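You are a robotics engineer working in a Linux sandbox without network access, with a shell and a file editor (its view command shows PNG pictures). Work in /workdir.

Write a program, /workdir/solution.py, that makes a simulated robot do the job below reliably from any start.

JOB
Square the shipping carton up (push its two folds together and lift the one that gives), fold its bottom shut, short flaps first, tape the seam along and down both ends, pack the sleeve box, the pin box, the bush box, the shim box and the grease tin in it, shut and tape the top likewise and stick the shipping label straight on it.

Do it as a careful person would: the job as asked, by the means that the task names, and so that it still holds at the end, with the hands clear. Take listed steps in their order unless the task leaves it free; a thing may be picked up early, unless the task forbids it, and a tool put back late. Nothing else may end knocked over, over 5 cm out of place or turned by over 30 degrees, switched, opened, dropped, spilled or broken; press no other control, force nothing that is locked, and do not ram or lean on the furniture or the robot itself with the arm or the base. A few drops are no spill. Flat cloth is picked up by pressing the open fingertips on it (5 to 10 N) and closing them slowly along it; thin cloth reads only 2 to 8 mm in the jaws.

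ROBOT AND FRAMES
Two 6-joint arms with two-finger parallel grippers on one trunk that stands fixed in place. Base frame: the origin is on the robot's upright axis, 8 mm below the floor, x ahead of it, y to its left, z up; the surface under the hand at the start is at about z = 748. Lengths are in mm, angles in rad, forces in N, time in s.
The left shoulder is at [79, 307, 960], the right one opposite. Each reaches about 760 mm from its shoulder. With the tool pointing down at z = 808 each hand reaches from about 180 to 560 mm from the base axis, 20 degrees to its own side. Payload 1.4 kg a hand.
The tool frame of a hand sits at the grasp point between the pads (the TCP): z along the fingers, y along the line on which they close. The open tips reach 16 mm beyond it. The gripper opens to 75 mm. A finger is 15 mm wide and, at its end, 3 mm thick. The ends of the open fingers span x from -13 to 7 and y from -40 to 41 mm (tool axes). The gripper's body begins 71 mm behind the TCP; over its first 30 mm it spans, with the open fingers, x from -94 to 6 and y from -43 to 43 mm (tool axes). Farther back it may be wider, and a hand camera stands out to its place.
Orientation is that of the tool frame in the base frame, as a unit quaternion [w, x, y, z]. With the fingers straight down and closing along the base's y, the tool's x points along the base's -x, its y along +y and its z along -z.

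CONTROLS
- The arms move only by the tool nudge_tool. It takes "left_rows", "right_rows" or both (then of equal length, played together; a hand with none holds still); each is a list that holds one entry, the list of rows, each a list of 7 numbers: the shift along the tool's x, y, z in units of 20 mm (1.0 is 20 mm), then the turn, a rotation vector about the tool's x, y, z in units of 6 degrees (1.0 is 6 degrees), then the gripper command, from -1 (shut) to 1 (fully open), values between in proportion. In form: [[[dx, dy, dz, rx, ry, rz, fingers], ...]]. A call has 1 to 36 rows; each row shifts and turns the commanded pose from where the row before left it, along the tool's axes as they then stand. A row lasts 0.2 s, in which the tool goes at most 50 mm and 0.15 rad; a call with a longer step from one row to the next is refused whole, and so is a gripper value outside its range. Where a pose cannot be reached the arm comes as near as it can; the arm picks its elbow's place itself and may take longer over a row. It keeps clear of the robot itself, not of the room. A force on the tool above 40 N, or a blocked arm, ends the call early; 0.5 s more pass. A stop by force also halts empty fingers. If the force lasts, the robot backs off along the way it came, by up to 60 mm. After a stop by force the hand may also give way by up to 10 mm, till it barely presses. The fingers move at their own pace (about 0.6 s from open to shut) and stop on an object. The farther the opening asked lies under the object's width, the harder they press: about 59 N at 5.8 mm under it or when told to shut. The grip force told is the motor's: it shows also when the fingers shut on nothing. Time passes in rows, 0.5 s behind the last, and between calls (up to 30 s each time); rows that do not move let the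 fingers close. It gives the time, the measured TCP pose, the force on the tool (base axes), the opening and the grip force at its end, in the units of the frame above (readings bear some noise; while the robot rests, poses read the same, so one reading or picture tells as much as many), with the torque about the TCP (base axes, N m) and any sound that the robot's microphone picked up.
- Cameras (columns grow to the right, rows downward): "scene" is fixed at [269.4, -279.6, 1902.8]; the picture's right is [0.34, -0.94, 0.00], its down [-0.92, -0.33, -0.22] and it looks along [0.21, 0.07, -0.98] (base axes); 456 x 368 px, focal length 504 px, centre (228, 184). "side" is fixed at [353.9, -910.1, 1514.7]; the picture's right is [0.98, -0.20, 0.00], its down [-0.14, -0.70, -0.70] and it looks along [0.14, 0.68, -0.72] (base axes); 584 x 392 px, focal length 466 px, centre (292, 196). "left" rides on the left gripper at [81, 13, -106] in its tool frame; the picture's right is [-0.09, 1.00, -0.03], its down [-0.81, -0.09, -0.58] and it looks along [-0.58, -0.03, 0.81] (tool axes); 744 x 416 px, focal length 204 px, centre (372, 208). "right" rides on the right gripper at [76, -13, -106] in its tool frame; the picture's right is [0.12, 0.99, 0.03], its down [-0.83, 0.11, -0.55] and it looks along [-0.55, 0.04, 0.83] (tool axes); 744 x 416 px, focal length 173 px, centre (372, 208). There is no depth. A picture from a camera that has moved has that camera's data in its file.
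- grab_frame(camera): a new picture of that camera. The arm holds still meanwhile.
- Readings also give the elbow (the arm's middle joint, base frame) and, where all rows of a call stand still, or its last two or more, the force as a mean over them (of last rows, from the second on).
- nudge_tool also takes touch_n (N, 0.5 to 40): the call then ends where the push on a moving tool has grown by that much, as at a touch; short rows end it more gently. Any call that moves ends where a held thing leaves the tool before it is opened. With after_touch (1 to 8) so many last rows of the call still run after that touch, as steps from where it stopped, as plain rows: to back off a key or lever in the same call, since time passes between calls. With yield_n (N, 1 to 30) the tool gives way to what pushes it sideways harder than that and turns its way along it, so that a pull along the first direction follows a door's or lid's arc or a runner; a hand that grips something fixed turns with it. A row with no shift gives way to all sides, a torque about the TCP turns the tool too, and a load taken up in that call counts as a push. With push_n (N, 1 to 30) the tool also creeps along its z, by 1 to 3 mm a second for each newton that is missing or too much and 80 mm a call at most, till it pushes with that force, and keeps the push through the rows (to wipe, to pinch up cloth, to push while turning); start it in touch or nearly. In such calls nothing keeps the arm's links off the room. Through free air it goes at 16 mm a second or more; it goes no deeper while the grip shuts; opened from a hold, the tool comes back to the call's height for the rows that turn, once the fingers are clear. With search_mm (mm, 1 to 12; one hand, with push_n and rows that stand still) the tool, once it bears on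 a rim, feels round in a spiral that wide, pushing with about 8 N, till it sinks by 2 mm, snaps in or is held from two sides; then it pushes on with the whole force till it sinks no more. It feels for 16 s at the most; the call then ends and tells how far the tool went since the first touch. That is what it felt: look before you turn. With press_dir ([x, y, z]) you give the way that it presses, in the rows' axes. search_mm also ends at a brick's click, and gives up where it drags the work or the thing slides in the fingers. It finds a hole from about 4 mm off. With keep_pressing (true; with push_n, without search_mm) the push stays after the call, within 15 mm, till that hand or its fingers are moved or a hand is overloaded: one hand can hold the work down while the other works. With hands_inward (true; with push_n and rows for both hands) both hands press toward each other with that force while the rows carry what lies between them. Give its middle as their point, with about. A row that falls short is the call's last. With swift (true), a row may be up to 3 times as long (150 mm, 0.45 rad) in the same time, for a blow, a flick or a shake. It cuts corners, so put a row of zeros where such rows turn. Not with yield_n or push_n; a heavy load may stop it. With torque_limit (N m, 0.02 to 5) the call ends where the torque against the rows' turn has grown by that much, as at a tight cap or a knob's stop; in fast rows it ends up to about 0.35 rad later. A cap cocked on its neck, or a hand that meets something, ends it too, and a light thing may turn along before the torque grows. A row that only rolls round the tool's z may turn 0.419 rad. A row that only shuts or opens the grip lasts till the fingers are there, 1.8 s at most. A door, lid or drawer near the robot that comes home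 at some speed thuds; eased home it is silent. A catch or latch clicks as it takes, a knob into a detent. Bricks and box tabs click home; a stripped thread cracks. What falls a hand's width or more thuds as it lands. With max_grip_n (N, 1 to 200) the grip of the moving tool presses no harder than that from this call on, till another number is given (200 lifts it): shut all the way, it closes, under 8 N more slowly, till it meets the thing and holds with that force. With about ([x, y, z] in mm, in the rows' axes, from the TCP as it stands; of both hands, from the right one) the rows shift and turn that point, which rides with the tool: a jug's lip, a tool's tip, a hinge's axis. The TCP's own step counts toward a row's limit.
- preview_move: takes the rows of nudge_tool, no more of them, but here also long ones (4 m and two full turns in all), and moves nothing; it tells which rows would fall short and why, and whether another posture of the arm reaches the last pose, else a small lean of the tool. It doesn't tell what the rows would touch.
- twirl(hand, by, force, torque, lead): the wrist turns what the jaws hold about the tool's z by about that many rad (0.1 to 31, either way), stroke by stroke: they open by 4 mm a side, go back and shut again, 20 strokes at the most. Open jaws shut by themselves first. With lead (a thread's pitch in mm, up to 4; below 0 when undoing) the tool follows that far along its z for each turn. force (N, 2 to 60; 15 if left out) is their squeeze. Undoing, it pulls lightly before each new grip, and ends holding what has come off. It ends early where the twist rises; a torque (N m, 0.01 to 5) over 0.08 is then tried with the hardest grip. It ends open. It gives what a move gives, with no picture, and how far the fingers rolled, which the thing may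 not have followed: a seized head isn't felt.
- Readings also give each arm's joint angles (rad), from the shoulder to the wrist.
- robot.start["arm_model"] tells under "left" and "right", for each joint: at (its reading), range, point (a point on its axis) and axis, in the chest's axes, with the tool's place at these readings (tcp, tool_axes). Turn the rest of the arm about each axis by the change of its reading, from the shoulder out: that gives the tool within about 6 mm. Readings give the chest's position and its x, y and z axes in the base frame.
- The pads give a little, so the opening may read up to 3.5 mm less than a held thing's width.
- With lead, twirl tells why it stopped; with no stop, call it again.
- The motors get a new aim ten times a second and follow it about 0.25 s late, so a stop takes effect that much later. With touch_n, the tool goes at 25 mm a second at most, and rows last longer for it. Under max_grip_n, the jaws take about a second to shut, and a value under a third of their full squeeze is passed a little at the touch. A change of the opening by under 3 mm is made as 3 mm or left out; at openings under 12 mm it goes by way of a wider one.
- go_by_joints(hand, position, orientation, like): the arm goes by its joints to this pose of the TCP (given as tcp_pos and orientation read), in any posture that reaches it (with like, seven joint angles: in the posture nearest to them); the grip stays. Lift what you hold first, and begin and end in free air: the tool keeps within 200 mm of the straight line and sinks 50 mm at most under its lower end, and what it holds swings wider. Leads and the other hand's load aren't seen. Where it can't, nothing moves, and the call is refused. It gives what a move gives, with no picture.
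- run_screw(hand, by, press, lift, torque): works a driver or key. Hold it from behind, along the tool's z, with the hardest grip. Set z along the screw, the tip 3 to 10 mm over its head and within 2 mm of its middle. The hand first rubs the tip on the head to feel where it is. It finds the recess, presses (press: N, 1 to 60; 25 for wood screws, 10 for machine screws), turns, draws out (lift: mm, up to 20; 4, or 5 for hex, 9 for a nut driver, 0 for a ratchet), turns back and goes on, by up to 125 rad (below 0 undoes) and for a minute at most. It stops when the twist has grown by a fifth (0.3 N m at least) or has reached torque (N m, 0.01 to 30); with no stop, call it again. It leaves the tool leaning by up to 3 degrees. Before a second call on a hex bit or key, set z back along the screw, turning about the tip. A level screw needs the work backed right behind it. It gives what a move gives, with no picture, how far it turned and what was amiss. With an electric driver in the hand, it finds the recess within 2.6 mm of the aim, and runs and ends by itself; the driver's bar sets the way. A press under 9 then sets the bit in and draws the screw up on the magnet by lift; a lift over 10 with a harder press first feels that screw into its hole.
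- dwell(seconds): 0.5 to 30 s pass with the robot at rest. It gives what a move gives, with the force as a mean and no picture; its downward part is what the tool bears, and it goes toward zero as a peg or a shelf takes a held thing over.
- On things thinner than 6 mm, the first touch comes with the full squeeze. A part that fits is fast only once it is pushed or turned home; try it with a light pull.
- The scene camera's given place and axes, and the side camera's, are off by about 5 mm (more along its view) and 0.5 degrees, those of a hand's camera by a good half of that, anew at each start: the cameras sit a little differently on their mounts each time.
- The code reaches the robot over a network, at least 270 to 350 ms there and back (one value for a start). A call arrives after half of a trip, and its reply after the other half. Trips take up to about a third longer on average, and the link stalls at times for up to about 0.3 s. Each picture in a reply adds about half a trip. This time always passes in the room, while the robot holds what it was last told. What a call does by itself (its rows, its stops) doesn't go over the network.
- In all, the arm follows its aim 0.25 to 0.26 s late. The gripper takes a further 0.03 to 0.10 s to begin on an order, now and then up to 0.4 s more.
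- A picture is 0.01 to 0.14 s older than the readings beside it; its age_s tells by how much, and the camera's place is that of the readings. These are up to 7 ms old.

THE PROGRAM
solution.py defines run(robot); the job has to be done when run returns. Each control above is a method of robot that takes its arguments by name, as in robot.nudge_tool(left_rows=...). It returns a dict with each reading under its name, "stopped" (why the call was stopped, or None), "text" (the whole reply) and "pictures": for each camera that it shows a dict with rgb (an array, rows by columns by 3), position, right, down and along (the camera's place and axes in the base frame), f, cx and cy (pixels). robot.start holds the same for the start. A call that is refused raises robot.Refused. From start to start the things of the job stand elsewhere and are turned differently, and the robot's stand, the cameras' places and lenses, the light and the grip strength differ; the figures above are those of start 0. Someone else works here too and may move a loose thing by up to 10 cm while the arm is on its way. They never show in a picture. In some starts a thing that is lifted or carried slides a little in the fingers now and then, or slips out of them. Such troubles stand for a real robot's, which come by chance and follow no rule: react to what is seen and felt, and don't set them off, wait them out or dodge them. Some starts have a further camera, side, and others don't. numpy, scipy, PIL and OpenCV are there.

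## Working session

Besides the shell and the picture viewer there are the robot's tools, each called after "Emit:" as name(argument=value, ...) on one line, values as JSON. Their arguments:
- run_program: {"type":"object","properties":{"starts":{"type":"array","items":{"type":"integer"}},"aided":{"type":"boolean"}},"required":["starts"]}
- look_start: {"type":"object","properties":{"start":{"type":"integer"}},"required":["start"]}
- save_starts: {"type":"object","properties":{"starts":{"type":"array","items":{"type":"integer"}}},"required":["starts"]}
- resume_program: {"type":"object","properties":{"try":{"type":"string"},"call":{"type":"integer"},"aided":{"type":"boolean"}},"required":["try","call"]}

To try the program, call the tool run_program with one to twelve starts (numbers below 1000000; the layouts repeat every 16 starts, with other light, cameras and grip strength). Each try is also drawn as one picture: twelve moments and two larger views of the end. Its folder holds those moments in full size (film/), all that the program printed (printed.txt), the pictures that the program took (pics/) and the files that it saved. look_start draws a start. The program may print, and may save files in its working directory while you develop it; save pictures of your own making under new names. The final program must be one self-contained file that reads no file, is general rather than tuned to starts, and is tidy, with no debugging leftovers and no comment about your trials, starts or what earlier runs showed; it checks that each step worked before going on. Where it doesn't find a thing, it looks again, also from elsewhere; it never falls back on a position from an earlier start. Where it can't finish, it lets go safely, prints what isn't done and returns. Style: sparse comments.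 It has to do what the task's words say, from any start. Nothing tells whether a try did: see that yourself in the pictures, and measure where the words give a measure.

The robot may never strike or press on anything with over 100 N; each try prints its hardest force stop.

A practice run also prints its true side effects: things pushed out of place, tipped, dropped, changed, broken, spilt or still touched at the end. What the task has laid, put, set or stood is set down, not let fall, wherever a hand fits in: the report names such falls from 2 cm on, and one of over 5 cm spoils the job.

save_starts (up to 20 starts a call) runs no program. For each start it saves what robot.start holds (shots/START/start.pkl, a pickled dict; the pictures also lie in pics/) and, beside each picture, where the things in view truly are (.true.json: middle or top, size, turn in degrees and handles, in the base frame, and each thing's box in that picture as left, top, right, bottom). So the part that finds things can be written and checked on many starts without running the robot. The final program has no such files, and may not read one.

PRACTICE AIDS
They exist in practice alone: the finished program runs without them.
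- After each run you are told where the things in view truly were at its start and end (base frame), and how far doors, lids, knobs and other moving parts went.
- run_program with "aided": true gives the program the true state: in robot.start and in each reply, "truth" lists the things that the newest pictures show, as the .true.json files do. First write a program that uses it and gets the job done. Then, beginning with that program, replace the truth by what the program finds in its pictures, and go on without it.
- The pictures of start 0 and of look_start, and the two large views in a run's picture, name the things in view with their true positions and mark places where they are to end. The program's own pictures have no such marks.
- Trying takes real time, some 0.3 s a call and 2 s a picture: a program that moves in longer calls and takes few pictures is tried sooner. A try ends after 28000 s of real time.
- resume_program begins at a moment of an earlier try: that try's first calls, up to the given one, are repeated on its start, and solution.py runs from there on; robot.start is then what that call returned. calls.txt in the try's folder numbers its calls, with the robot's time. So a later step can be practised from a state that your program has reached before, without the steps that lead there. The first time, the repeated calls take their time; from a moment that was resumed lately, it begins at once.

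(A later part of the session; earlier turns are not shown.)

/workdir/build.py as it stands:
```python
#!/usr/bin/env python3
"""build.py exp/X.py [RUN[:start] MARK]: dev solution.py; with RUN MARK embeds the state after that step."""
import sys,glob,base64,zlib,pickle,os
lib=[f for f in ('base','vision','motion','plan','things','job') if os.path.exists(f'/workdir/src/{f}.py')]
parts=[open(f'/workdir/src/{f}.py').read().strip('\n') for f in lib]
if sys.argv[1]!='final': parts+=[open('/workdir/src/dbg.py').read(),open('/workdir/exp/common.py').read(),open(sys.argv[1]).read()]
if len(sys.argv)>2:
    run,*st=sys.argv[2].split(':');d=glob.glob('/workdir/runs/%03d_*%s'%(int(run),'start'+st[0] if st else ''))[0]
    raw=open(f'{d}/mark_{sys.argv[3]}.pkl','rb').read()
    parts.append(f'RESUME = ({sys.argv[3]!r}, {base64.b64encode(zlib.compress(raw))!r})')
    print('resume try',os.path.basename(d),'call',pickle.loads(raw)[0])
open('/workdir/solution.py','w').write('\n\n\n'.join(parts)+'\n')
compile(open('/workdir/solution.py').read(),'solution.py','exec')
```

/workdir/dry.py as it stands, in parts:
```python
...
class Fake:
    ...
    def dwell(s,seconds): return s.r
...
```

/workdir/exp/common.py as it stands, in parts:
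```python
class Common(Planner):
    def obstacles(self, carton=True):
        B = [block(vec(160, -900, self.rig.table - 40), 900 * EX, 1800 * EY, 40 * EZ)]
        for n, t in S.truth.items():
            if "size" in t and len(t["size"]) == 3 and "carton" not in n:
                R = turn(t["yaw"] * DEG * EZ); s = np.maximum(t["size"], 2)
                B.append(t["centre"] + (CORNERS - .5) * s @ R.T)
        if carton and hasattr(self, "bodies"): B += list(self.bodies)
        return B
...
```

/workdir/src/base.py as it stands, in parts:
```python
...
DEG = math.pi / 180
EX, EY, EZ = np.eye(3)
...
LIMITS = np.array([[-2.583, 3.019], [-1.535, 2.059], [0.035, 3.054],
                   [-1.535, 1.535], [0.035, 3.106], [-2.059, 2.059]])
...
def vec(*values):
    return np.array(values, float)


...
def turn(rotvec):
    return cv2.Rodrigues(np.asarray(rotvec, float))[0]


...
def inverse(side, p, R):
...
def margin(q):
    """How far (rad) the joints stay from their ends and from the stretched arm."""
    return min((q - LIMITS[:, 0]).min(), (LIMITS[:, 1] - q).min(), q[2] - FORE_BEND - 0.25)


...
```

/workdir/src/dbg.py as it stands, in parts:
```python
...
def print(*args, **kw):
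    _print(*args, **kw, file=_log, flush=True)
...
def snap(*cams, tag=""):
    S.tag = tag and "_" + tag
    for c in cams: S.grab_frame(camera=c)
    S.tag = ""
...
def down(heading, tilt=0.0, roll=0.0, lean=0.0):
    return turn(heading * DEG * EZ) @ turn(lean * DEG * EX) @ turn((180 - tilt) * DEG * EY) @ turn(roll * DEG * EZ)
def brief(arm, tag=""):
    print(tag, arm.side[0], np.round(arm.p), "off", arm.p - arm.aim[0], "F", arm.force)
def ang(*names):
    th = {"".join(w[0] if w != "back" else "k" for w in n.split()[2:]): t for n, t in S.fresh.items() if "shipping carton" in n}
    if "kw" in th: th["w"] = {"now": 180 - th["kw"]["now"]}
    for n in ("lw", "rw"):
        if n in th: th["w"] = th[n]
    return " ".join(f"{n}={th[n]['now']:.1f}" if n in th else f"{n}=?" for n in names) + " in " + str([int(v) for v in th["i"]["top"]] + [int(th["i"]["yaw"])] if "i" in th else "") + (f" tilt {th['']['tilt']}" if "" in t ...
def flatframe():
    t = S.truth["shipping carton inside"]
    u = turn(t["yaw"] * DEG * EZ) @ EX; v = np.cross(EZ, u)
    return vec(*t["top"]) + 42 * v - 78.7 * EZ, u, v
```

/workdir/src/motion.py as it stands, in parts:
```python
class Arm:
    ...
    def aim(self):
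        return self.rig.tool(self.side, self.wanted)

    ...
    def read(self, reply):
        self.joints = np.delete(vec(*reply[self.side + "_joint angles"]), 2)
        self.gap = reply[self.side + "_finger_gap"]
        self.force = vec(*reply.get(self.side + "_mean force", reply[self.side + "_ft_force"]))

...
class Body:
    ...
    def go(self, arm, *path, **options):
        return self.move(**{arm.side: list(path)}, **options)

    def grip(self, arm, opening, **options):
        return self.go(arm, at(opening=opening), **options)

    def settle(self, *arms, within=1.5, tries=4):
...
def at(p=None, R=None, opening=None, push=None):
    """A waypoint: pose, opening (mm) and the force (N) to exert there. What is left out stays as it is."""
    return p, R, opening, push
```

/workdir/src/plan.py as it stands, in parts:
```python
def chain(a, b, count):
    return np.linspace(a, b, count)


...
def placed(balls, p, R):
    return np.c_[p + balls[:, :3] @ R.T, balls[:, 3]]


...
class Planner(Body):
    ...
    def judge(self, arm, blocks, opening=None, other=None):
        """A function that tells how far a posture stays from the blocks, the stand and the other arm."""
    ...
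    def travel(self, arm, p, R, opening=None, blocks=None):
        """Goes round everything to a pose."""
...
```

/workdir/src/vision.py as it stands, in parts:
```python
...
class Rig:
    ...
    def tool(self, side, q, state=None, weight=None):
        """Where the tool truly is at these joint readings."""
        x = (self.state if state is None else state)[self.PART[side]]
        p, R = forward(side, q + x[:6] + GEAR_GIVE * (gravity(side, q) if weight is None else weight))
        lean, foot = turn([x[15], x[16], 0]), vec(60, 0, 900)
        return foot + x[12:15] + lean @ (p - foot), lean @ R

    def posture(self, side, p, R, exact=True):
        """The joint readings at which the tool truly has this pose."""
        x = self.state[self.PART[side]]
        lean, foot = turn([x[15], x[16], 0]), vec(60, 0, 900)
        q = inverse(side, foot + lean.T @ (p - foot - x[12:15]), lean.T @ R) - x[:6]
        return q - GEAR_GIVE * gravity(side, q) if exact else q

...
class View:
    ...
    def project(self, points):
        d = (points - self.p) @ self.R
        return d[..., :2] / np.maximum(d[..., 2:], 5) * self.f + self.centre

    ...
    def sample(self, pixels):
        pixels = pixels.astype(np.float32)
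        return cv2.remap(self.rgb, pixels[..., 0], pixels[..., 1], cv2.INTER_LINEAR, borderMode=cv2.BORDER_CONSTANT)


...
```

View /workdir/v/m.png

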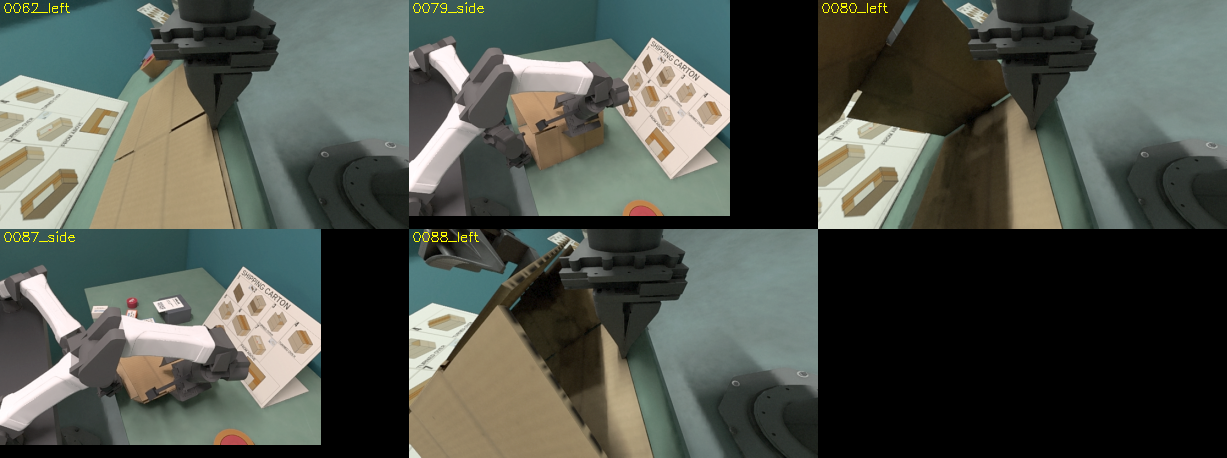

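```bash
cd /workdir && cat > exp/e8.py <<'E'
class Job(Common):
    def over(self):
        c, u, v = flatframe(); c[2] = self.rig.table; L, Rt = self.left, self.right
        R = Rt.aim[1]
        tip = vec(2, -np.sign(R[2, 1]) * 40.5, 15.5)
        def arc(a):
            r = max(130, 146 - a / 2); a = a * DEG
            return c + 110 * u - 30 * v + 3.7 * EZ + r * (math.cos(a) * u + math.sin(a) * EZ) + 6 * (math.sin(a) * u - math.cos(a) * EZ) - R @ tip
        now = [50]
        def to(*A):
            out = []
            for a in A:
                self.go(Rt, *[at(arc(x)) for x in np.linspace(now[0], a, 2 + abs(a - now[0]) // 10)[1:]], speed=80, rest=2); now[0] = a
                out.append(f"{a}:" + ang("w").split()[0])
            print(*out)
        to(40, 30, 20, 10)
        to(100); S.dwell(seconds=30); to(80, 70, 60, 50, 40, 30, 20)
        to(110, 120, 130, 140); brief(Rt); snap("side")
        to(100, 90, 80, 70, 60, 50, 40, 30)
STEPS = ["scoop", "over"]
E
./build.py exp/e8.py 31 scoop; ./dry.py 6
```

```text
resume try 031_start6 call 88
dry 24 calls 50 s
```

Emit:
resume_program(try="031_start6", call=88, aided=true)

```text
start 6: the program ran to its end; ended at 280 s after 26 calls; force stops 0; side effects: order carton back is still touched; order carton front bottom is still touched; picture: runs/032_start6/film.png
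truly, at the start (base frame, mm): shipping carton middle [510.0, -92.0, 750.0], turned -80.0 degrees; sleeve box middle [406.0, 142.0, 762.0], turned -83.0 degrees; shipping carton inside top [469.0, -99.0, 826.0], turned -80.0 degrees; pin box middle [507.0, 183.0, 762.0], turned 64.0 degrees; bush box middle [390.0, 277.0, 764.0], turned 160.0 degrees; shim box middle [563.0, 117.0, 761.0], turned 174.0 degrees; grease tin middle [547.0, 291.0, 763.0], turned 33.0 degrees; shipping label middle [667.0, 138.0, 823.0], turned -92.0 degrees; shipping carton left bottom flap middle [423.0, -72.0, 756.0], turned to 0.0 degrees (shut 90.0, open 0.0); shipping carton front bottom flap middle [426.0, -107.0, 750.0], turned to 0.0 degrees (shut 90.0, open 0.0); shipping carton left wall middle [504.0, -57.0, 756.0], turned to 2.0 degrees (shut 90.0, open 0.0); shipping carton back bottom flap middle [453.0, -255.0, 759.0], turned to 0.0 degrees (shut 90.0, open 0.0); shipping carton right bottom flap middle [463.0, -289.0, 752.0], turned to -0.0 degrees (shut 90.0, open 0.0); shipping carton back wall middle [538.0, -239.0, 759.0], turned to 178.0 degrees (shut 90.0, open 0.0); shipping carton left top flap middle [585.0, -42.0, 756.0], turned to 0.0 degrees (shut 90.0, open 0.0); shipping carton front top flap middle [595.0, -76.0, 750.0], turned to 0.0 degrees (shut 90.0, open 0.0)
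truly, at the end (base frame, mm): shipping carton middle [494.0, -95.0, 750.0], turned -84.0 degrees; sleeve box middle [406.0, 142.0, 762.0], turned -83.0 degrees; shipping carton inside top [452.0, -99.0, 827.0], turned -84.0 degrees; pin box middle [507.0, 183.0, 762.0], turned 64.0 degrees; bush box middle [390.0, 277.0, 764.0], turned 160.0 degrees; shim box middle [563.0, 117.0, 761.0], turned 174.0 degrees; grease tin middle [547.0, 291.0, 763.0], turned 33.0 degrees; shipping label middle [667.0, 138.0, 823.0], turned -92.0 degrees; shipping carton front bottom flap middle [408.0, -103.0, 750.0], turned to -0.0 degrees (shut 90.0, open 0.0); shipping carton right wall middle [508.0, -236.0, 820.0], turned to 66.4 degrees (shut 90.0, open 0.0); shipping carton right bottom flap middle [426.0, -244.0, 820.0], turned to -0.0 degrees (shut 90.0, open 0.0); shipping carton left bottom flap middle [403.0, -21.0, 821.0], turned to 0.1 degrees (shut 90.0, open 0.0); shipping carton back bottom flap middle [414.0, -163.0, 891.0], turned to 0.0 degrees (shut 90.0, open 0.0); shipping carton right top flap middle [590.0, -227.0, 820.0], turned to -0.0 degrees (shut 90.0, open 0.0); shipping carton back wall middle [499.0, -154.0, 891.0], turned to 113.6 degrees (shut 90.0, open 0.0); shipping carton left wall middle [486.0, -13.0, 821.0], turned to 66.4 degrees (shut 90.0, open 0.0)
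truly, parts that move: shipping carton left bottom flap turns from 90 (shut) to 0 (open) degrees: 0 at the start, 0 to 0.1 on the way, 0.1 at the end; shipping carton front bottom flap turns from 90 (shut) to 0 (open) degrees: 0 at the start, 0 to 0 on the way, -0 at the end; shipping carton left wall turns from 90 (shut) to 0 (open) degrees: 2 at the start, 2 to 99.5 on the way, 66.4 at the end; shipping carton back bottom flap turns from 90 (shut) to 0 (open) degrees: 0 at the start, 0 to 0 on the way, 0 at the end; shipping carton right bottom flap turns from 90 (shut) to 0 (open) degrees: -0 at the start, -0 to -0 on the way, -0 at the end; shipping carton back wall turns from 90 (shut) to 0 (open) degrees: 178 at the start, 45 to 178 on the way, 113.6 at the end; shipping carton left top flap turns from 90 (shut) to 0 (open) degrees: 0 at the start, 0 to 0 on the way, 0 at the end; shipping carton front top flap turns from 90 (shut) to 0 (open) degrees: 0 at the start, 0 to 0 on the way, 0 at the end
```

```bash
cd /workdir && ./lg
```

```text
40:w=43.4 30:w=42.9 20:w=33.5 10:w=23.9
100:w=97.0
80:w=77.7 70:w=68.4 60:w=59.3 50:w=49.4 40:w=45.8 30:w=43.7 20:w=34.2
110:w=107.6 120:w=118.5 130:w=128.6 140:w=135.0
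 r [470. -99. 882.] off [ 4.6 -8.   2.3] F [ 3.7 -4.3  6.4]
100:w=100.6 90:w=90.4 80:w=84.4 70:w=84.3 60:w=84.3 50:w=78.8 40:w=72.5 30:w=66.4
== over call 114 t 280
```

```bash
cd /workdir; ls runs/00[2-7]*/ | head -60; cat exp/look2.py | head -40; ls v
```

```text
runs/002_start6/:
pics

runs/003_start6/:
calls.txt
film
film.png
pics
printed.txt
solution.py

runs/004_start6/:
calls.txt
d
film
film.png
pics
printed.txt
solution.py

runs/005_start1/:
calls.txt
d
film
film.png
pics
printed.txt
solution.py

runs/006_start7/:
calls.txt
d
film
film.png
log.txt
pics
printed.txt
solution.py

runs/007_start5/:
calls.txt
d
film
film.png
log.txt
pics
printed.txt
solution.py
def run(robot):
    a = Arms(robot)
    a.swing(right=(vec(330, -560, 930), down(0, 10)), left=(vec(330, 300, 980), down(0, 20)))
    a.picture("right"); a.picture("scene")
    g = truth(a, "red tape gun"); print(g)
    h = vec(*g["handles"][0]); yaw = g["yaw"]
    R = down(yaw)
    d = turn(yaw * DEG * EZ) @ EX
    for along, tilt, z in ((110, 0, 130), (190, 0, 100), (240, 10, 70)):
        p = h + along * d + z * EZ
        print(margin("right", p, down(yaw, tilt)))
        a.swing(right=(p, down(yaw, tilt))); a.grip("right", 75)
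        a.picture("right", "top")
    h = h + 20 * d
    a.swing(right=(h + 110 * EZ, R))
    a.go("right", (h + 40 * EZ, R)); settle(a, "right", h + 40 * EZ, R); state(a, "right")
    a.go("right", (h, R), speed=50); settle(a, "right", h, R); state(a, "right")
    a.picture("right")
    a.grip("right", 0); state(a, "right")
    a.picture("right"); print(truth(a, "red tape gun"))
    a.go("right", (h + 120 * EZ, R), speed=80, rest=3); state(a, "right")
    a.picture("right"); print(truth(a, "red tape gun"))
    p = vec(330, -300, 900)
    a.swing(right=(p, down(75))); a.grip("right", 0, rest=3); state(a, "right")
    a.picture("scene"); print(truth(a, "red tape gun"))
    head = p + turn(75 * DEG * EZ) @ vec(200, -25, 0)
    for hd, tilt, dist in ((-60, 20, 190), (-70, 50, 170), (-80, 85, 170), (-30, 80, 170), (-120, 70, 170)):
        pl, Rl = lookpose(head, dist, down(hd, tilt))
        print(pl, margin("left", pl, Rl))
        if margin("left", pl, Rl) > 0:
            a.swing(left=(pl - 60 * Rl[:, 2], Rl)); a.go("left", (pl, Rl), rest=1); state(a, "left")
            a.picture("left", "head"); print(truth(a, "red tape gun"))
            a.go("left", (pl - 60 * Rl[:, 2], Rl))
    a.picture("side")
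all_scene.png
all_side.png
cal.pkl
cal2.pkl
m.png
m2.png
s0_left.png
s0_right.png
s0_scene.png
s0_side.png
```

```bash
cd /workdir && ls runs/005*/d; GAMMA=0.7 ./mont.py 5 'top|head' 2 1
```

```text
001_right.pkl
002_scene.pkl
003_right_top.pkl
004_right_top.pkl
005_right_top.pkl
006_right.pkl
007_right.pkl
008_right.pkl
009_scene.pkl
010_left_head.pkl
011_left_head.pkl
012_left_head.pkl
013_side.pkl
/workdir/runs/005_start1 6
```

View /workdir/v/m.png

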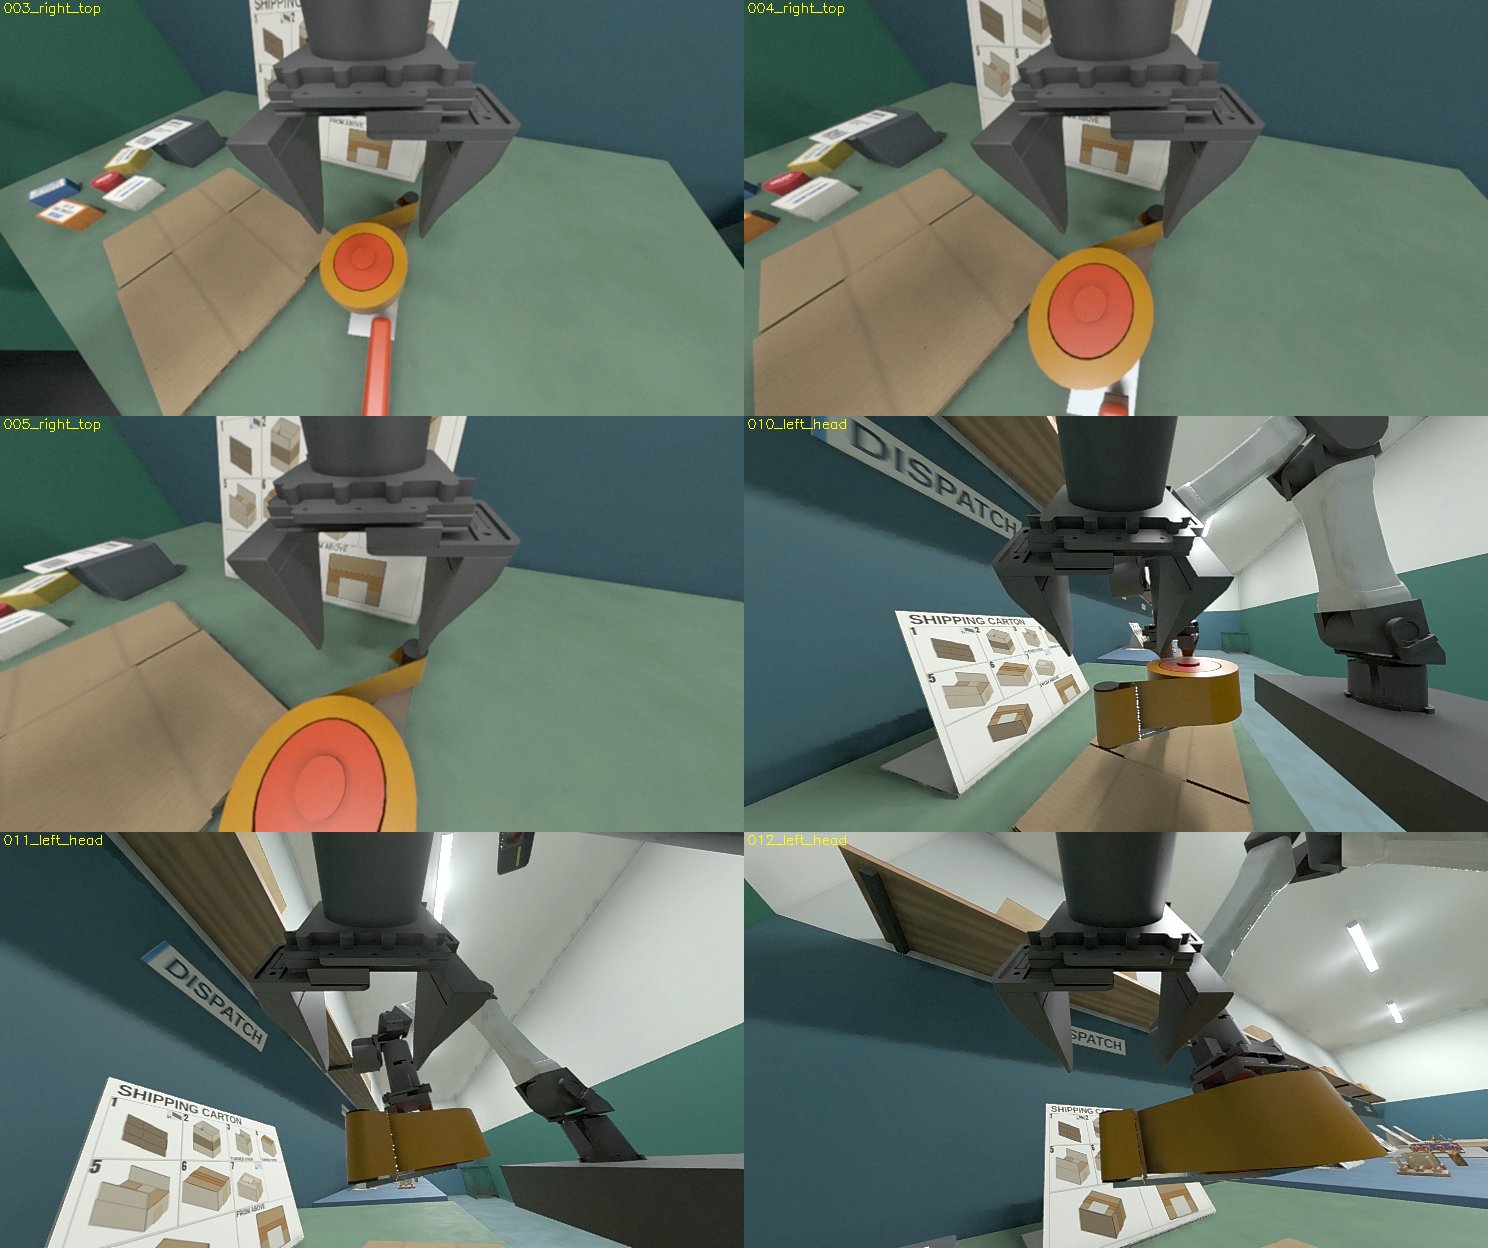

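```bash
cd /workdir && cat tools/common.py; cat >> exp/common.py <<'E'
    def look(self, arm, target, eye, tag="", clear=15):
        rng = np.random.default_rng(0); rig = self.rig; seat, axes = rig.mount[arm.side]
        cl = self.judge(arm, self.obstacles()); out = []
        for k in range(1500):
            R = down(rng.uniform(-180, 180), rng.uniform(-40, 90), rng.uniform(-180, 180))
            p = eye - R @ seat; d = (target - eye) @ R @ axes
            if d[2] <= 0 or abs(d[0] / d[2]) > 1 or not -0.7 < d[1] / d[2] < 0.0: continue
            q = rig.posture(arm.side, p, R)
            if margin(q) > 0.05: out.append((np.hypot(*d[:2]) / d[2] + 0.1 * np.abs(q - arm.wanted).sum(), q))
        for _, q in sorted(out, key=lambda o: o[0]):
            if cl(q) > clear:
                self.travel(arm, *rig.tool(arm.side, q)); snap(arm.side, tag=tag); return
        print("no look", eye)
E
cat > exp/e9.py <<'E'
class Job(Common):
    def gunlook(self):
        g = S.truth["red tape gun"]; G = turn(g["yaw"] * DEG * EZ); c = vec(*g["centre"])
        for t, e in (((-90, 0, 0), (-90, -10, 190)), ((10, 0, 0), (0, 0, 200)), ((110, -20, 20), (90, -20, 150)), ((130, -20, 20), (140, -30, 120)), ((130, -20, 0), (130, 70, 110)), ((110, -20, 0), (70, -150, 100)), ((-40, -20, 0), (-60, -150, 80))):
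            self.look(self.right, c + G @ vec(*t), c + G @ vec(*e))
STEPS = ["calibrate", "gunlook"]
E
./build.py exp/e9.py 26 calibrate; ./dry.py 6; cat /tmp/dry/log.txt
```

```text
exec(open('/workdir/src/base.py').read());exec(open('/workdir/src/motion.py').read());exec(open('/workdir/src/vision.py').read());exec(open('/workdir/src/plan.py').read())
import glob,pickle,sys,json,time,os
np.set_printoptions(precision=1,suppress=True,linewidth=200)
exec('T=3.7\n'+'def frame_of'+open('/workdir/tools/fit0.py').read().split('def frame_of')[1].split('if __name__')[0])
class Bot: pass
def start(i):
    b=Bot();b.last=pickle.load(open(f'/workdir/shots/{i}/start.pkl','rb'));b.joints=lambda s:np.delete(vec(*b.last[s+'_joint angles']),2)
    b.truth=list({t['name']:t for f in glob.glob(f'/workdir/shots/{i}/pics/*.true.json') for t in json.load(open(f))['things']}.values())
    return b
def overlay(views,bodies,out='/workdir/v/m.png',cols=2,sc=1):
    ims=[]
    for v in views:
        o=cv2.resize(np.clip(v.rgb[:,:,::-1],0,255).astype(np.uint8),None,fx=sc,fy=sc)
        m=outline(v,bodies)
        for x in v.project(between(np.vstack(bodies),m)): cv2.circle(o,tuple(np.round((x+.5)*sc-.5).astype(int)),1,(255,0,0),-1)
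        ims.append(o)
    h=max(i.shape[0] for i in ims);w=max(i.shape[1] for i in ims)
    ims=[np.pad(i,((0,h-i.shape[0]),(0,w-i.shape[1]),(0,0))) for i in ims]
    while len(ims)%cols: ims.append(np.zeros_like(ims[0]))
    cv2.imwrite(out,np.vstack([np.hstack(ims[i:i+cols]) for i in range(0,len(ims),cols)]))
resume try 026_start6 call 48
dry 7 calls 32 s
no look [ 660.6 -565.9  897. ]
== gunlook call 61 t 32
```

Emit:
resume_program(try="026_start6", call=48, aided=true)

```text
start 6: the program ran to its end; ended at 147 s after 13 calls; force stops 0; side effects: none; picture: runs/033_start6/film.png
truly, at the start (base frame, mm): shipping carton middle [510.0, -92.0, 750.0], turned -80.0 degrees; sleeve box middle [406.0, 142.0, 762.0], turned -83.0 degrees; shipping carton inside top [469.0, -99.0, 826.0], turned -80.0 degrees; pin box middle [507.0, 183.0, 762.0], turned 64.0 degrees; bush box middle [390.0, 277.0, 764.0], turned 160.0 degrees; shim box middle [563.0, 117.0, 761.0], turned 174.0 degrees; grease tin middle [547.0, 291.0, 763.0], turned 33.0 degrees; shipping label middle [667.0, 138.0, 823.0], turned -92.0 degrees; shipping carton left bottom flap middle [423.0, -72.0, 756.0], turned to 0.0 degrees (shut 90.0, open 0.0); shipping carton front bottom flap middle [426.0, -107.0, 750.0], turned to 0.0 degrees (shut 90.0, open 0.0); shipping carton left wall middle [504.0, -57.0, 756.0], turned to 2.0 degrees (shut 90.0, open 0.0); shipping carton back bottom flap middle [453.0, -255.0, 759.0], turned to 0.0 degrees (shut 90.0, open 0.0); shipping carton right bottom flap middle [463.0, -289.0, 752.0], turned to -0.0 degrees (shut 90.0, open 0.0); shipping carton back wall middle [538.0, -239.0, 759.0], turned to 178.0 degrees (shut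 90.0, open 0.0); shipping carton left top flap middle [585.0, -42.0, 756.0], turned to 0.0 degrees (shut 90.0, open 0.0); shipping carton front top flap middle [595.0, -76.0, 750.0], turned to 0.0 degrees (shut 90.0, open 0.0)
truly, at the end (base frame, mm): sleeve box middle [406.0, 142.0, 762.0], turned -83.0 degrees; shipping carton inside top [469.0, -99.0, 826.0], turned -80.0 degrees; pin box middle [507.0, 183.0, 762.0], turned 64.0 degrees; bush box middle [390.0, 277.0, 764.0], turned 160.0 degrees; shim box middle [563.0, 117.0, 761.0], turned 174.0 degrees; grease tin middle [547.0, 291.0, 763.0], turned 33.0 degrees; shipping label middle [667.0, 138.0, 823.0], turned -92.0 degrees; red tape gun middle [538.0, -492.0, 777.0], turned -19.0 degrees; shipping carton right bottom flap middle [463.0, -289.0, 752.0], turned to -0.0 degrees (shut 90.0, open 0.0); shipping carton right wall middle [544.0, -274.0, 752.0], turned to 2.0 degrees (shut 90.0, open 0.0); shipping carton back bottom flap middle [453.0, -255.0, 759.0], turned to 0.0 degrees (shut 90.0, open 0.0); shipping carton back wall middle [538.0, -239.0, 759.0], turned to 178.0 degrees (shut 90.0, open 0.0); shipping carton back top flap middle [623.0, -223.0, 759.0], turned to 0.0 degrees (shut 90.0, open 0.0); shipping carton front bottom flap middle [426.0, -107.0, 750.0], turned to 0.0 degrees (shut 90.0, open 0.0); shipping carton front top flap middle [595.0, -76.0, 750.0], turned to 0.0 degrees (shut 90.0, open 0.0); shipping carton left bottom flap middle [423.0, -72.0, 756.0], turned to 0.0 degrees (shut 90.0, open 0.0)
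truly, parts that move: shipping carton left bottom flap turns from 90 (shut) to 0 (open) degrees: 0 at the start, 0 to 0 on the way, 0 at the end; shipping carton front bottom flap turns from 90 (shut) to 0 (open) degrees: 0 at the start, 0 to 0 on the way, 0 at the end; shipping carton left wall turns from 90 (shut) to 0 (open) degrees: 2 at the start, 2 to 2 on the way, 2 at the end; shipping carton back bottom flap turns from 90 (shut) to 0 (open) degrees: 0 at the start, 0 to 0 on the way, 0 at the end; shipping carton right bottom flap turns from 90 (shut) to 0 (open) degrees: -0 at the start, -0 to -0 on the way, -0 at the end; shipping carton back wall turns from 90 (shut) to 0 (open) degrees: 178 at the start, 178 to 178 on the way, 178 at the end; shipping carton left top flap turns from 90 (shut) to 0 (open) degrees: 0 at the start, 0 to 0 on the way, 0 at the end; shipping carton front top flap turns from 90 (shut) to 0 (open) degrees: 0 at the start, 0 to 0 on the way, 0 at the end
```

```bash
cd /workdir && cat >> tools/common.py <<'E'
import re
for _f in ('things',):
    if os.path.exists(f'/workdir/src/{_f}.py'): exec(open(f'/workdir/src/{_f}.py').read())
def rundir(run):
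    run=str(run)
    return sorted(glob.glob('/workdir/runs/*'),key=lambda s:int(os.path.basename(s).split('_')[0]))[-1] if run=='last' else glob.glob('/workdir/runs/%03d_*%s'%(int(run.split(':')[0]),'start'+run.split(':')[1] if ':' in run else ''))[0]
def load(run,pat='.'):
    out=[]
    for f in sorted(glob.glob(rundir(run)+'/d/*.pkl')):
        if not re.search(pat,os.path.basename(f)): continue
        r=pickle.load(open(f,'rb'));rig=object.__new__(Rig);vars(rig).update(r['rig'])
        v=View(rig,*next(iter(r['pictures'].items())));v.truth={t['name']:t for t in r['truth']};v.rig=rig;v.file=os.path.basename(f)[:-4];out.append(v)
    return out
def tile(ims,cols,out='/workdir/v/m.png',gamma=0.7):
    ims=[(255*(np.clip(i[:,:,::-1],0,255)/255)**gamma).astype(np.uint8) for i in ims]
    h=max(i.shape[0] for i in ims);w=max(i.shape[1] for i in ims)
    ims=[np.pad(i,((0,h-i.shape[0]),(0,w-i.shape[1]),(0,0))) for i in ims]
    while len(ims)%cols: ims.append(np.zeros_like(ims[0]))
    cv2.imwrite(out,np.vstack([np.hstack(ims[i:i+cols]) for i in range(0,len(ims),cols)]))
def ortho(v,o,R,x0,x1,y0,y1,sc,grid=20):
    X,Y=np.meshgrid(np.arange(x0,x1,1/sc),np.arange(y1,y0,-1/sc))
    im=v.sample(v.project(o+X[...,None]*R[:,0]+Y[...,None]*R[:,1])).astype(np.uint8)
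    for x in range(-400,400,grid):
        for y in range(-400,400,grid): cv2.circle(im,(int((x-x0)*sc),int((y1-y)*sc)),2 if x%100==0 and y%100==0 else 1,(255,255,255) if x%100==0 or y==0 else (0,0,255),-1)
    return im
E
cat > /tmp/t.py <<'E'
exec(open('/workdir/tools/common.py').read())
V=load('last');g=V[0].truth['red tape gun'];print(g,len(V),V[0].rig.table)
G=turn(g['yaw']*DEG*EZ);c=vec(*g['centre'][:2],V[0].rig.table)
print([((v.p-c)@G).round() for v in V])
tile([ortho(V[i],c+z*EZ,G,-170,170,-80,80,2.2) for i,z in ((0,40),(1,53),(2,53),(2,3),(3,53),(4,3))],2)
E
python3 /tmp/t.py; GAMMA=0.6 OUT=/workdir/v/m2.png ./mont.py last '005[6-9]|006' 3 1 130 0 610 330
```

```text
{'name': 'red tape gun', 'centre': [538.0, -492.0, 777.0], 'size': [307.0, 125.0, 58.0], 'yaw': -19.0, 'tilt': 0, 'foot_top_z': [748.0, 806.0], 'handles': [[444.0, -478.0, 777.0]]} 6 749.4237086894542
[array([-89.,  -5., 219.]), array([ -1.,   3., 230.]), array([ 86., -17., 167.]), array([126.,  69., 134.]), array([  69., -151.,  127.]), array([ -63., -152.,  111.])]
/workdir/runs/033_start6 3
```

View /workdir/v/m.png

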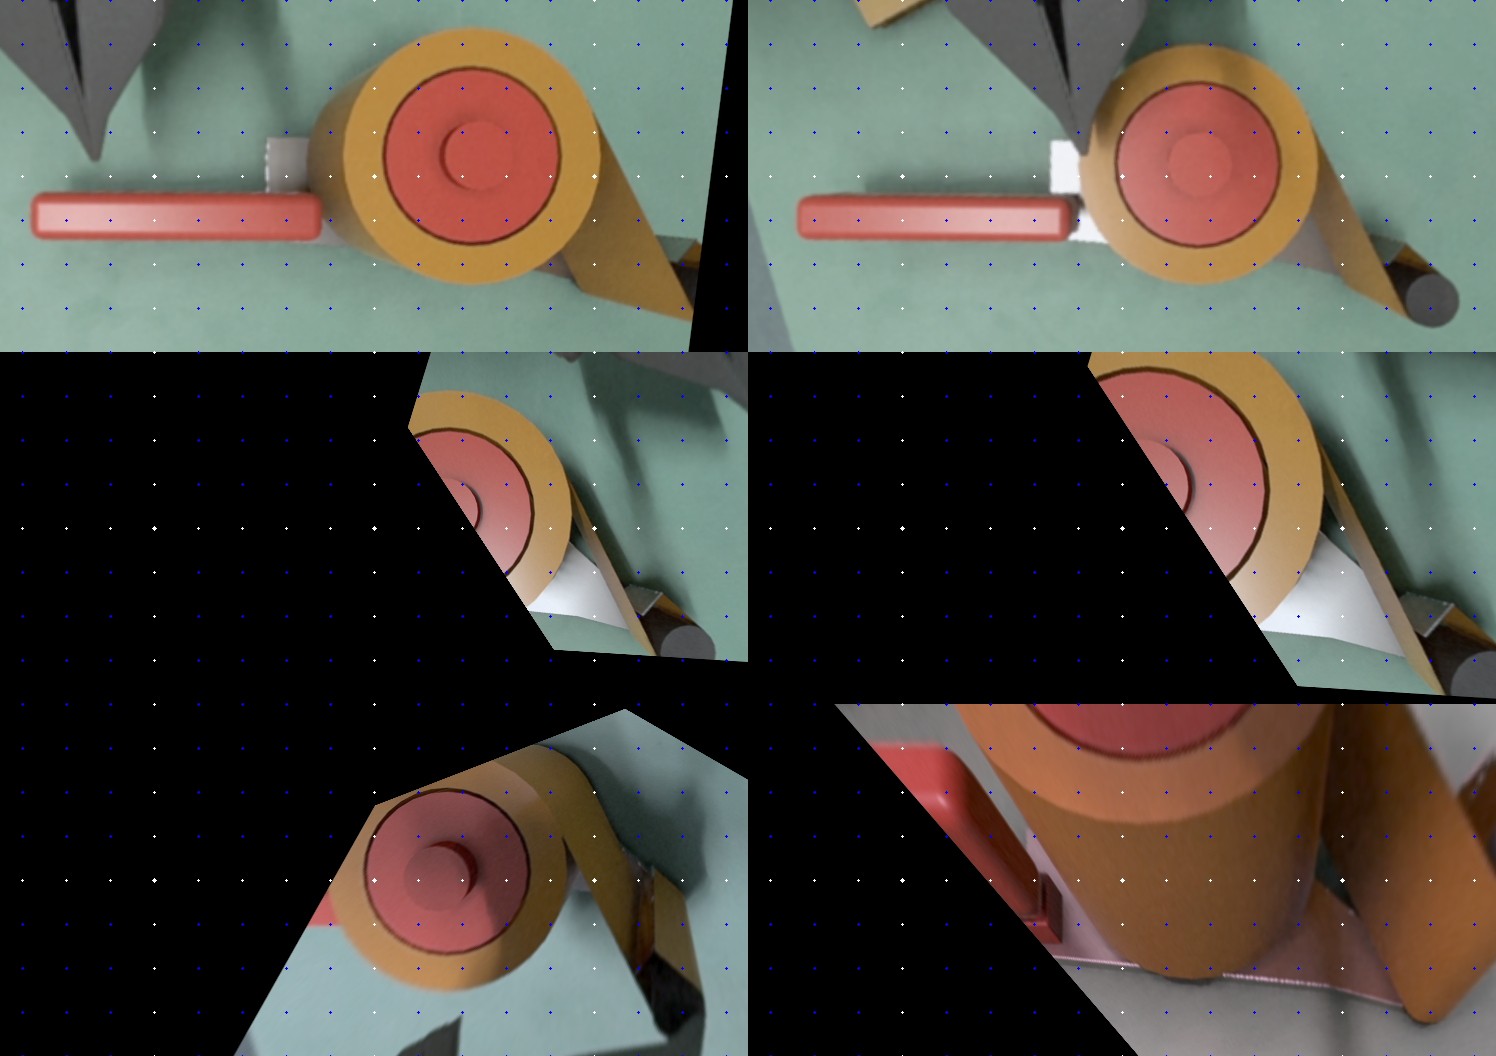

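View /workdir/v/m2.png

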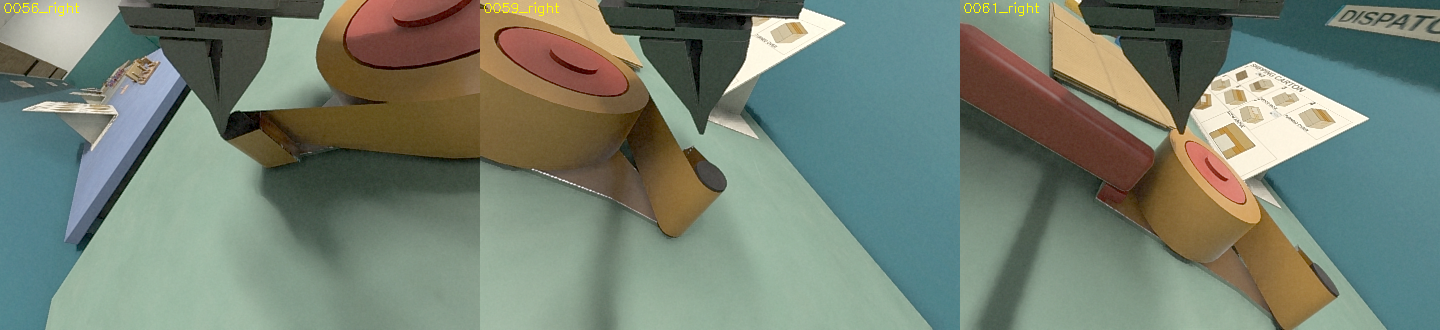

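```bash
cd /workdir
cat >> exp/common.py <<'E'
ROLLER = vec(141.5, -50.5, 29)
GRIP = vec(-50, -17.5, 24), turn(140 * DEG * EY)
GUN_BALLS = np.vstack([chain((-140, -17, 29, 22), (-30, -17, 29, 22), 5), [(35 + 28 * math.cos(a), 7 + 28 * math.sin(a), 29, 36) for a in np.arange(8) * math.pi / 4],
                       [(x, y, z, 15) for x, y in ((140, -50), (122, -32), (100, -25)) for z in (12, 29, 46)]])
def gun_pose(roller, d, lean):
    c, s = math.cos(lean * DEG), math.sin(lean * DEG)
    x, y = -(c * EZ + s * d), -(c * d - s * EZ)
    G = np.column_stack([x, y, np.cross(x, y)])
    return roller + G @ (GRIP[0] - ROLLER), G @ GRIP[1]
def gunstate():
    g = S.fresh.get("red tape gun")
    return (str([g["centre"], g["handles"][0], g["tilt"]]) if g else "") + str([(n, t) for n, t in S.fresh.items() if "tape" in n and "gun" not in n])
E
cat > exp/e9.py <<'E'
class Job(Common):
    def take(self):
        Rt = self.right
        g = S.truth["red tape gun"]; G = turn(g["yaw"] * DEG * EZ); c = vec(*g["centre"][:2], self.rig.table)
        p, R = c + G @ GRIP[0], G @ GRIP[1]
        self.travel(Rt, p + 70 * EZ, R, 60); self.go(Rt, at(p), speed=60); self.settle(Rt)
        self.grip(Rt, 0); print(Rt.gap, gunstate()); snap("right")
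        Rt.burden = 4.1, GRIP[1].T @ (vec(20, -5, 25) - GRIP[0]); Rt.carried = placed(GUN_BALLS, -GRIP[1].T @ GRIP[0], GRIP[1].T)
        self.go(Rt, at(p + 130 * EZ), speed=60, rest=2); brief(Rt, gunstate()); snap("right")
    def obstacles(self, carton=True):
        if len(self.right.carried): S.truth.pop("red tape gun", None)
        return super().obstacles(carton)
    def hang(self):
        Rt, L = self.right, self.left
        top = self.rig.table + 12.6
        self.travel(Rt, *gun_pose(vec(570, -220, top + 50), -EX, 30)); self.settle(Rt); brief(Rt, gunstate()); snap("right")
        R = down(-70, 45); p = vec(480, -90, top) - R @ vec(7, 0, 15.5)
        self.travel(L, p + 30 * EZ, R, 75); self.go(L, at(p), at(push=-12 * EZ), speed=40); snap("left")
    def draw(self):
        Rt = self.right
        top = self.rig.table + 12.6 + 12
        def to(x, z, lean, push=0, tag=""):
            self.go(Rt, at(*gun_pose(vec(x, -220, top + z), -EX, lean)), at(push=-push * EZ), speed=40, spin=0.25, rest=2); brief(Rt, f"{x} {z} {lean} " + gunstate()); snap("left")
        to(570, 0, 30, 8); to(530, 0, 30, 8); to(490, 0, 30, 0); to(460, 20, 30); to(450, 20, -10);  to(445, 30, -40); to(440, 60, -60); to(400, 70, -50); to(350, 100, 0)
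STEPS = ["calibrate", "take", "hang", "draw"]
E
./build.py exp/e9.py 26 calibrate; ./dry.py 6
```

```text
resume try 026_start6 call 48
REACH right -0.05 [ 508. -215.  977.] [-0.17  0.9   0.93  1.58  0.7   1.34] draw:to(570, 0, 30, 8); to(530, 0, 30, 8); to(490, 0, 3 to:self.go(Rt, at(*gun_pose(vec(x, -220, top + z), -E
dry 14 calls 43 s
^^^^^^^^^^^^^^^^^^^^^^^^^^^^^^^^^^^^^^^^^^^^^^^^^^^^^^^^^^^^^^^^^^^^^^^^^
  File "/workdir/solution.py", line 432, in play
    self.last = self.robot.nudge_tool(**{side + "_rows": [list(own)] for side, own in zip(tracks, batch)},
                ~~~~~~~~~~~~~~~~~~~~~^^^^^^^^^^^^^^^^^^^^^^^^^^^^^^^^^^^^^^^^^^^^^^^^^^^^^^^^^^^^^^^^^^^^^
                                      **options)
                                      ^^^^^^^^^^
  File "/workdir/solution.py", line 661, in call
    reply = getattr(s.r, name)(**kw)
  File "/workdir/./dry.py", line 17, in nudge_tool
    assert np.linalg.norm(row[:3])*20<=50 and np.linalg.norm(row[3:6])*6*np.pi/180<=.15,row
           ^^^^^^^^^^^^^^^^^^^^^^^^^^^^^^^^^^^^^^^^^^^^^^^^^^^^^^^^^^^^^^^^^^^^^^^^^^^^
AssertionError: [2.7187004422671097, 3.951459285858146, -2.7292941456532365, -0.8389386263571266, -0.09441534710253552, -0.9703843235069973, -1.0]
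```

```bash
cd /workdir && cat > /tmp/t.py <<'E'
exec(open('/workdir/tools/common.py').read())
ROLLER = vec(141.5, -50.5, 29)
def gp(roller,d,lean,tau,gx=-50):
    c, s = math.cos(lean * DEG), math.sin(lean * DEG)
    x, y = -(c * EZ + s * d), -(c * d - s * EZ)
    G = np.column_stack([x, y, np.cross(x, y)])
    return roller + G @ (vec(gx,-17.5,24) - ROLLER), G @ turn((180-tau)*DEG*EY)
path=[(-150,-50,0),(-126,-50,0),(-126,12,0),(0,12,15),(126,12,50),(126,-50,50),(145,-55,10)]
for H in (840,912):
  for tau in (20,30,40,50):
    out=[]
    for hd in range(-40,81,10):
      d=-vec(math.cos(hd*DEG),math.sin(hd*DEG),0)
      for x in range(300,581,20):
        for y in range(-400,101,25):
            m=min(margin(inverse('right',*gp(vec(x,y,H)+a*d+b*EZ,d,l,tau))) for a,b,l in path)
            out.append((round(float(m),2),hd,x,y))
    print(H,tau,[max(o for o in out if o[2]==x) for x in (340,380,420,460,500)])
E
python3 /tmp/t.py
```

```text
840 20 [(-0.01, 10, 340, -100), (-0.04, 0, 380, -150), (-0.06, -20, 420, -275), (-0.26, -10, 460, -125), (-0.34, -30, 500, -250)]
840 30 [(-0.02, -40, 340, -300), (-0.03, 0, 380, -150), (-0.19, -20, 420, -275), (-0.2, -30, 460, -275), (-0.33, -30, 500, -225)]
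840 40 [(-0.06, -10, 340, -175), (-0.26, 0, 380, -75), (-0.18, -10, 420, -150), (-0.26, -40, 460, -325), (-0.37, -30, 500, -200)]
840 50 [(-0.08, -10, 340, -175), (-0.18, -30, 380, -300), (-0.48, -10, 420, -100), (-0.47, -30, 460, -250), (-0.53, -40, 500, -250)]
912 20 [(-0.04, 10, 340, -50), (-0.03, 0, 380, -100), (-0.07, -10, 420, -150), (-0.16, -30, 460, -275), (-0.43, -40, 500, -325)]
912 30 [(-0.16, -30, 340, -250), (-0.25, -10, 380, -150), (-0.17, -20, 420, -200), (-0.32, -40, 460, -300), (-0.44, -40, 500, -275)]
912 40 [(-0.25, -20, 340, -200), (-0.35, -40, 380, -350), (-0.42, -20, 420, -175), (-0.42, -40, 460, -275), (-0.55, -40, 500, -225)]
912 50 [(-0.27, -20, 340, -200), (-0.4, -30, 380, -275), (-0.72, -20, 420, -100), (-0.71, -30, 460, -125), (-0.75, -40, 500, -150)]
```

```bash
cd /workdir && cat > /tmp/t2.py <<'E'
exec(open('/tmp/t.py').read().split('path=')[0])
for tau,y,H in ((40,-150,775),(40,-250,775),(20,-150,850)):
  print(tau,y,H)
  for l in range(-60,81,20):
    print('%4d'%l,*[ (lambda q:'%5.2f'%margin(q) if margin(q)>0 else '  J%d '%(1+np.minimum(q-LIMITS[:,0]-(0,0,.45,0,0,0),LIMITS[:,1]-q).argmin()))(inverse('right',*gp(vec(x,y,H),-EX,l,tau))) for x in range(240,641,40)])
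E
python3 /tmp/t2.py
```

```text
40 -150 775
 -60   J4    J4    J4    J3    J3    J4    J4    J4    J3    J4    J4 
 -40  0.06   J4    J4    J4    J3    J3    J4    J4    J4    J3    J3 
 -20  0.38  0.32  0.23  0.12   J4    J4    J3    J3    J4    J4    J4 
   0  0.49  0.49  0.49  0.49  0.49  0.46  0.35  0.17   J3    J3    J3 
  20  0.31  0.40  0.49  0.49  0.49  0.49  0.49  0.49  0.49  0.49  0.30
  40   J2   0.05  0.09  0.18  0.30  0.44  0.49  0.49  0.49  0.49  0.49
  60   J1    J2    J2    J3    J3    J3   0.16  0.32  0.48  0.49  0.49
  80   J1    J1    J2    J2    J2    J4    J4    J4    J4    J4    J4 
40 -250 775
 -60   J4    J4    J4    J3    J4    J4    J4    J4    J3    J4    J4 
 -40   J4    J4    J4    J4    J3    J3    J4    J4    J4    J3    J3 
 -20  0.07  0.02   J4    J4    J4    J4    J3    J3    J4    J4    J4 
   0  0.22  0.24  0.25  0.23  0.18  0.11   J4    J4    J3    J3    J3 
  20  0.20  0.34  0.45  0.52  0.57  0.58  0.57  0.53  0.46  0.34   J3 
  40  0.10  0.26  0.44  0.49  0.48  0.49  0.50  0.51  0.52  0.53  0.54
  60  0.28  0.25  0.27  0.30  0.29  0.30  0.34  0.37  0.40  0.43  0.45
  80  0.37  0.41  0.39  0.40  0.18  0.08  0.07   J4    J4   0.07  0.18
20 -150 850
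 -60   J4    J4    J4    J4    J3    J3    J4    J4    J4    J3    J3 
 -40   J4    J4    J4    J4    J4    J3    J3    J4    J4    J4    J3 
 -20  0.19  0.15  0.09  0.00   J4    J4    J3    J3    J3    J4    J4 
   0  0.32  0.32  0.32  0.32  0.32  0.27  0.16   J4    J3    J3    J3 
  20  0.29  0.29  0.30  0.30  0.30  0.30  0.30  0.30  0.30  0.30   J3 
  40  0.23  0.24  0.26  0.27  0.27  0.28  0.28  0.29  0.29  0.29  0.29
  60   J4   0.06  0.00  0.05  0.15  0.25  0.26  0.27  0.27  0.28  0.28
  80  0.01   J3    J2    J4    J4    J4    J4   0.06  0.17  0.27  0.27
```

```bash
cd /workdir && python3 - <<'E'
s=open('/workdir/exp/e9.py').read()
s=s.replace("-220","-200").replace("top + 50), -EX, 30","top + 50), -EX, 25").replace("vec(480, -90, top)","vec(480, -70, top)")
a=s.index("        to(570");b=s.index("STEPS")
s=s[:a]+"        to(570, 0, 25, 8); to(530, 0, 25, 8); to(490, 0, 25, 0); to(400, 20, 20); to(300, 20, 5);  to(295, -30, -10); to(270, -40, -15); to(240, -40, -15); to(280, 60, 0)\n"+s[b:]
open('/workdir/exp/e9.py','w').write(s)
E
./build.py exp/e9.py 26 calibrate; ./dry.py 6
```

```text
resume try 026_start6 call 48
dry 16 calls 50 s
```

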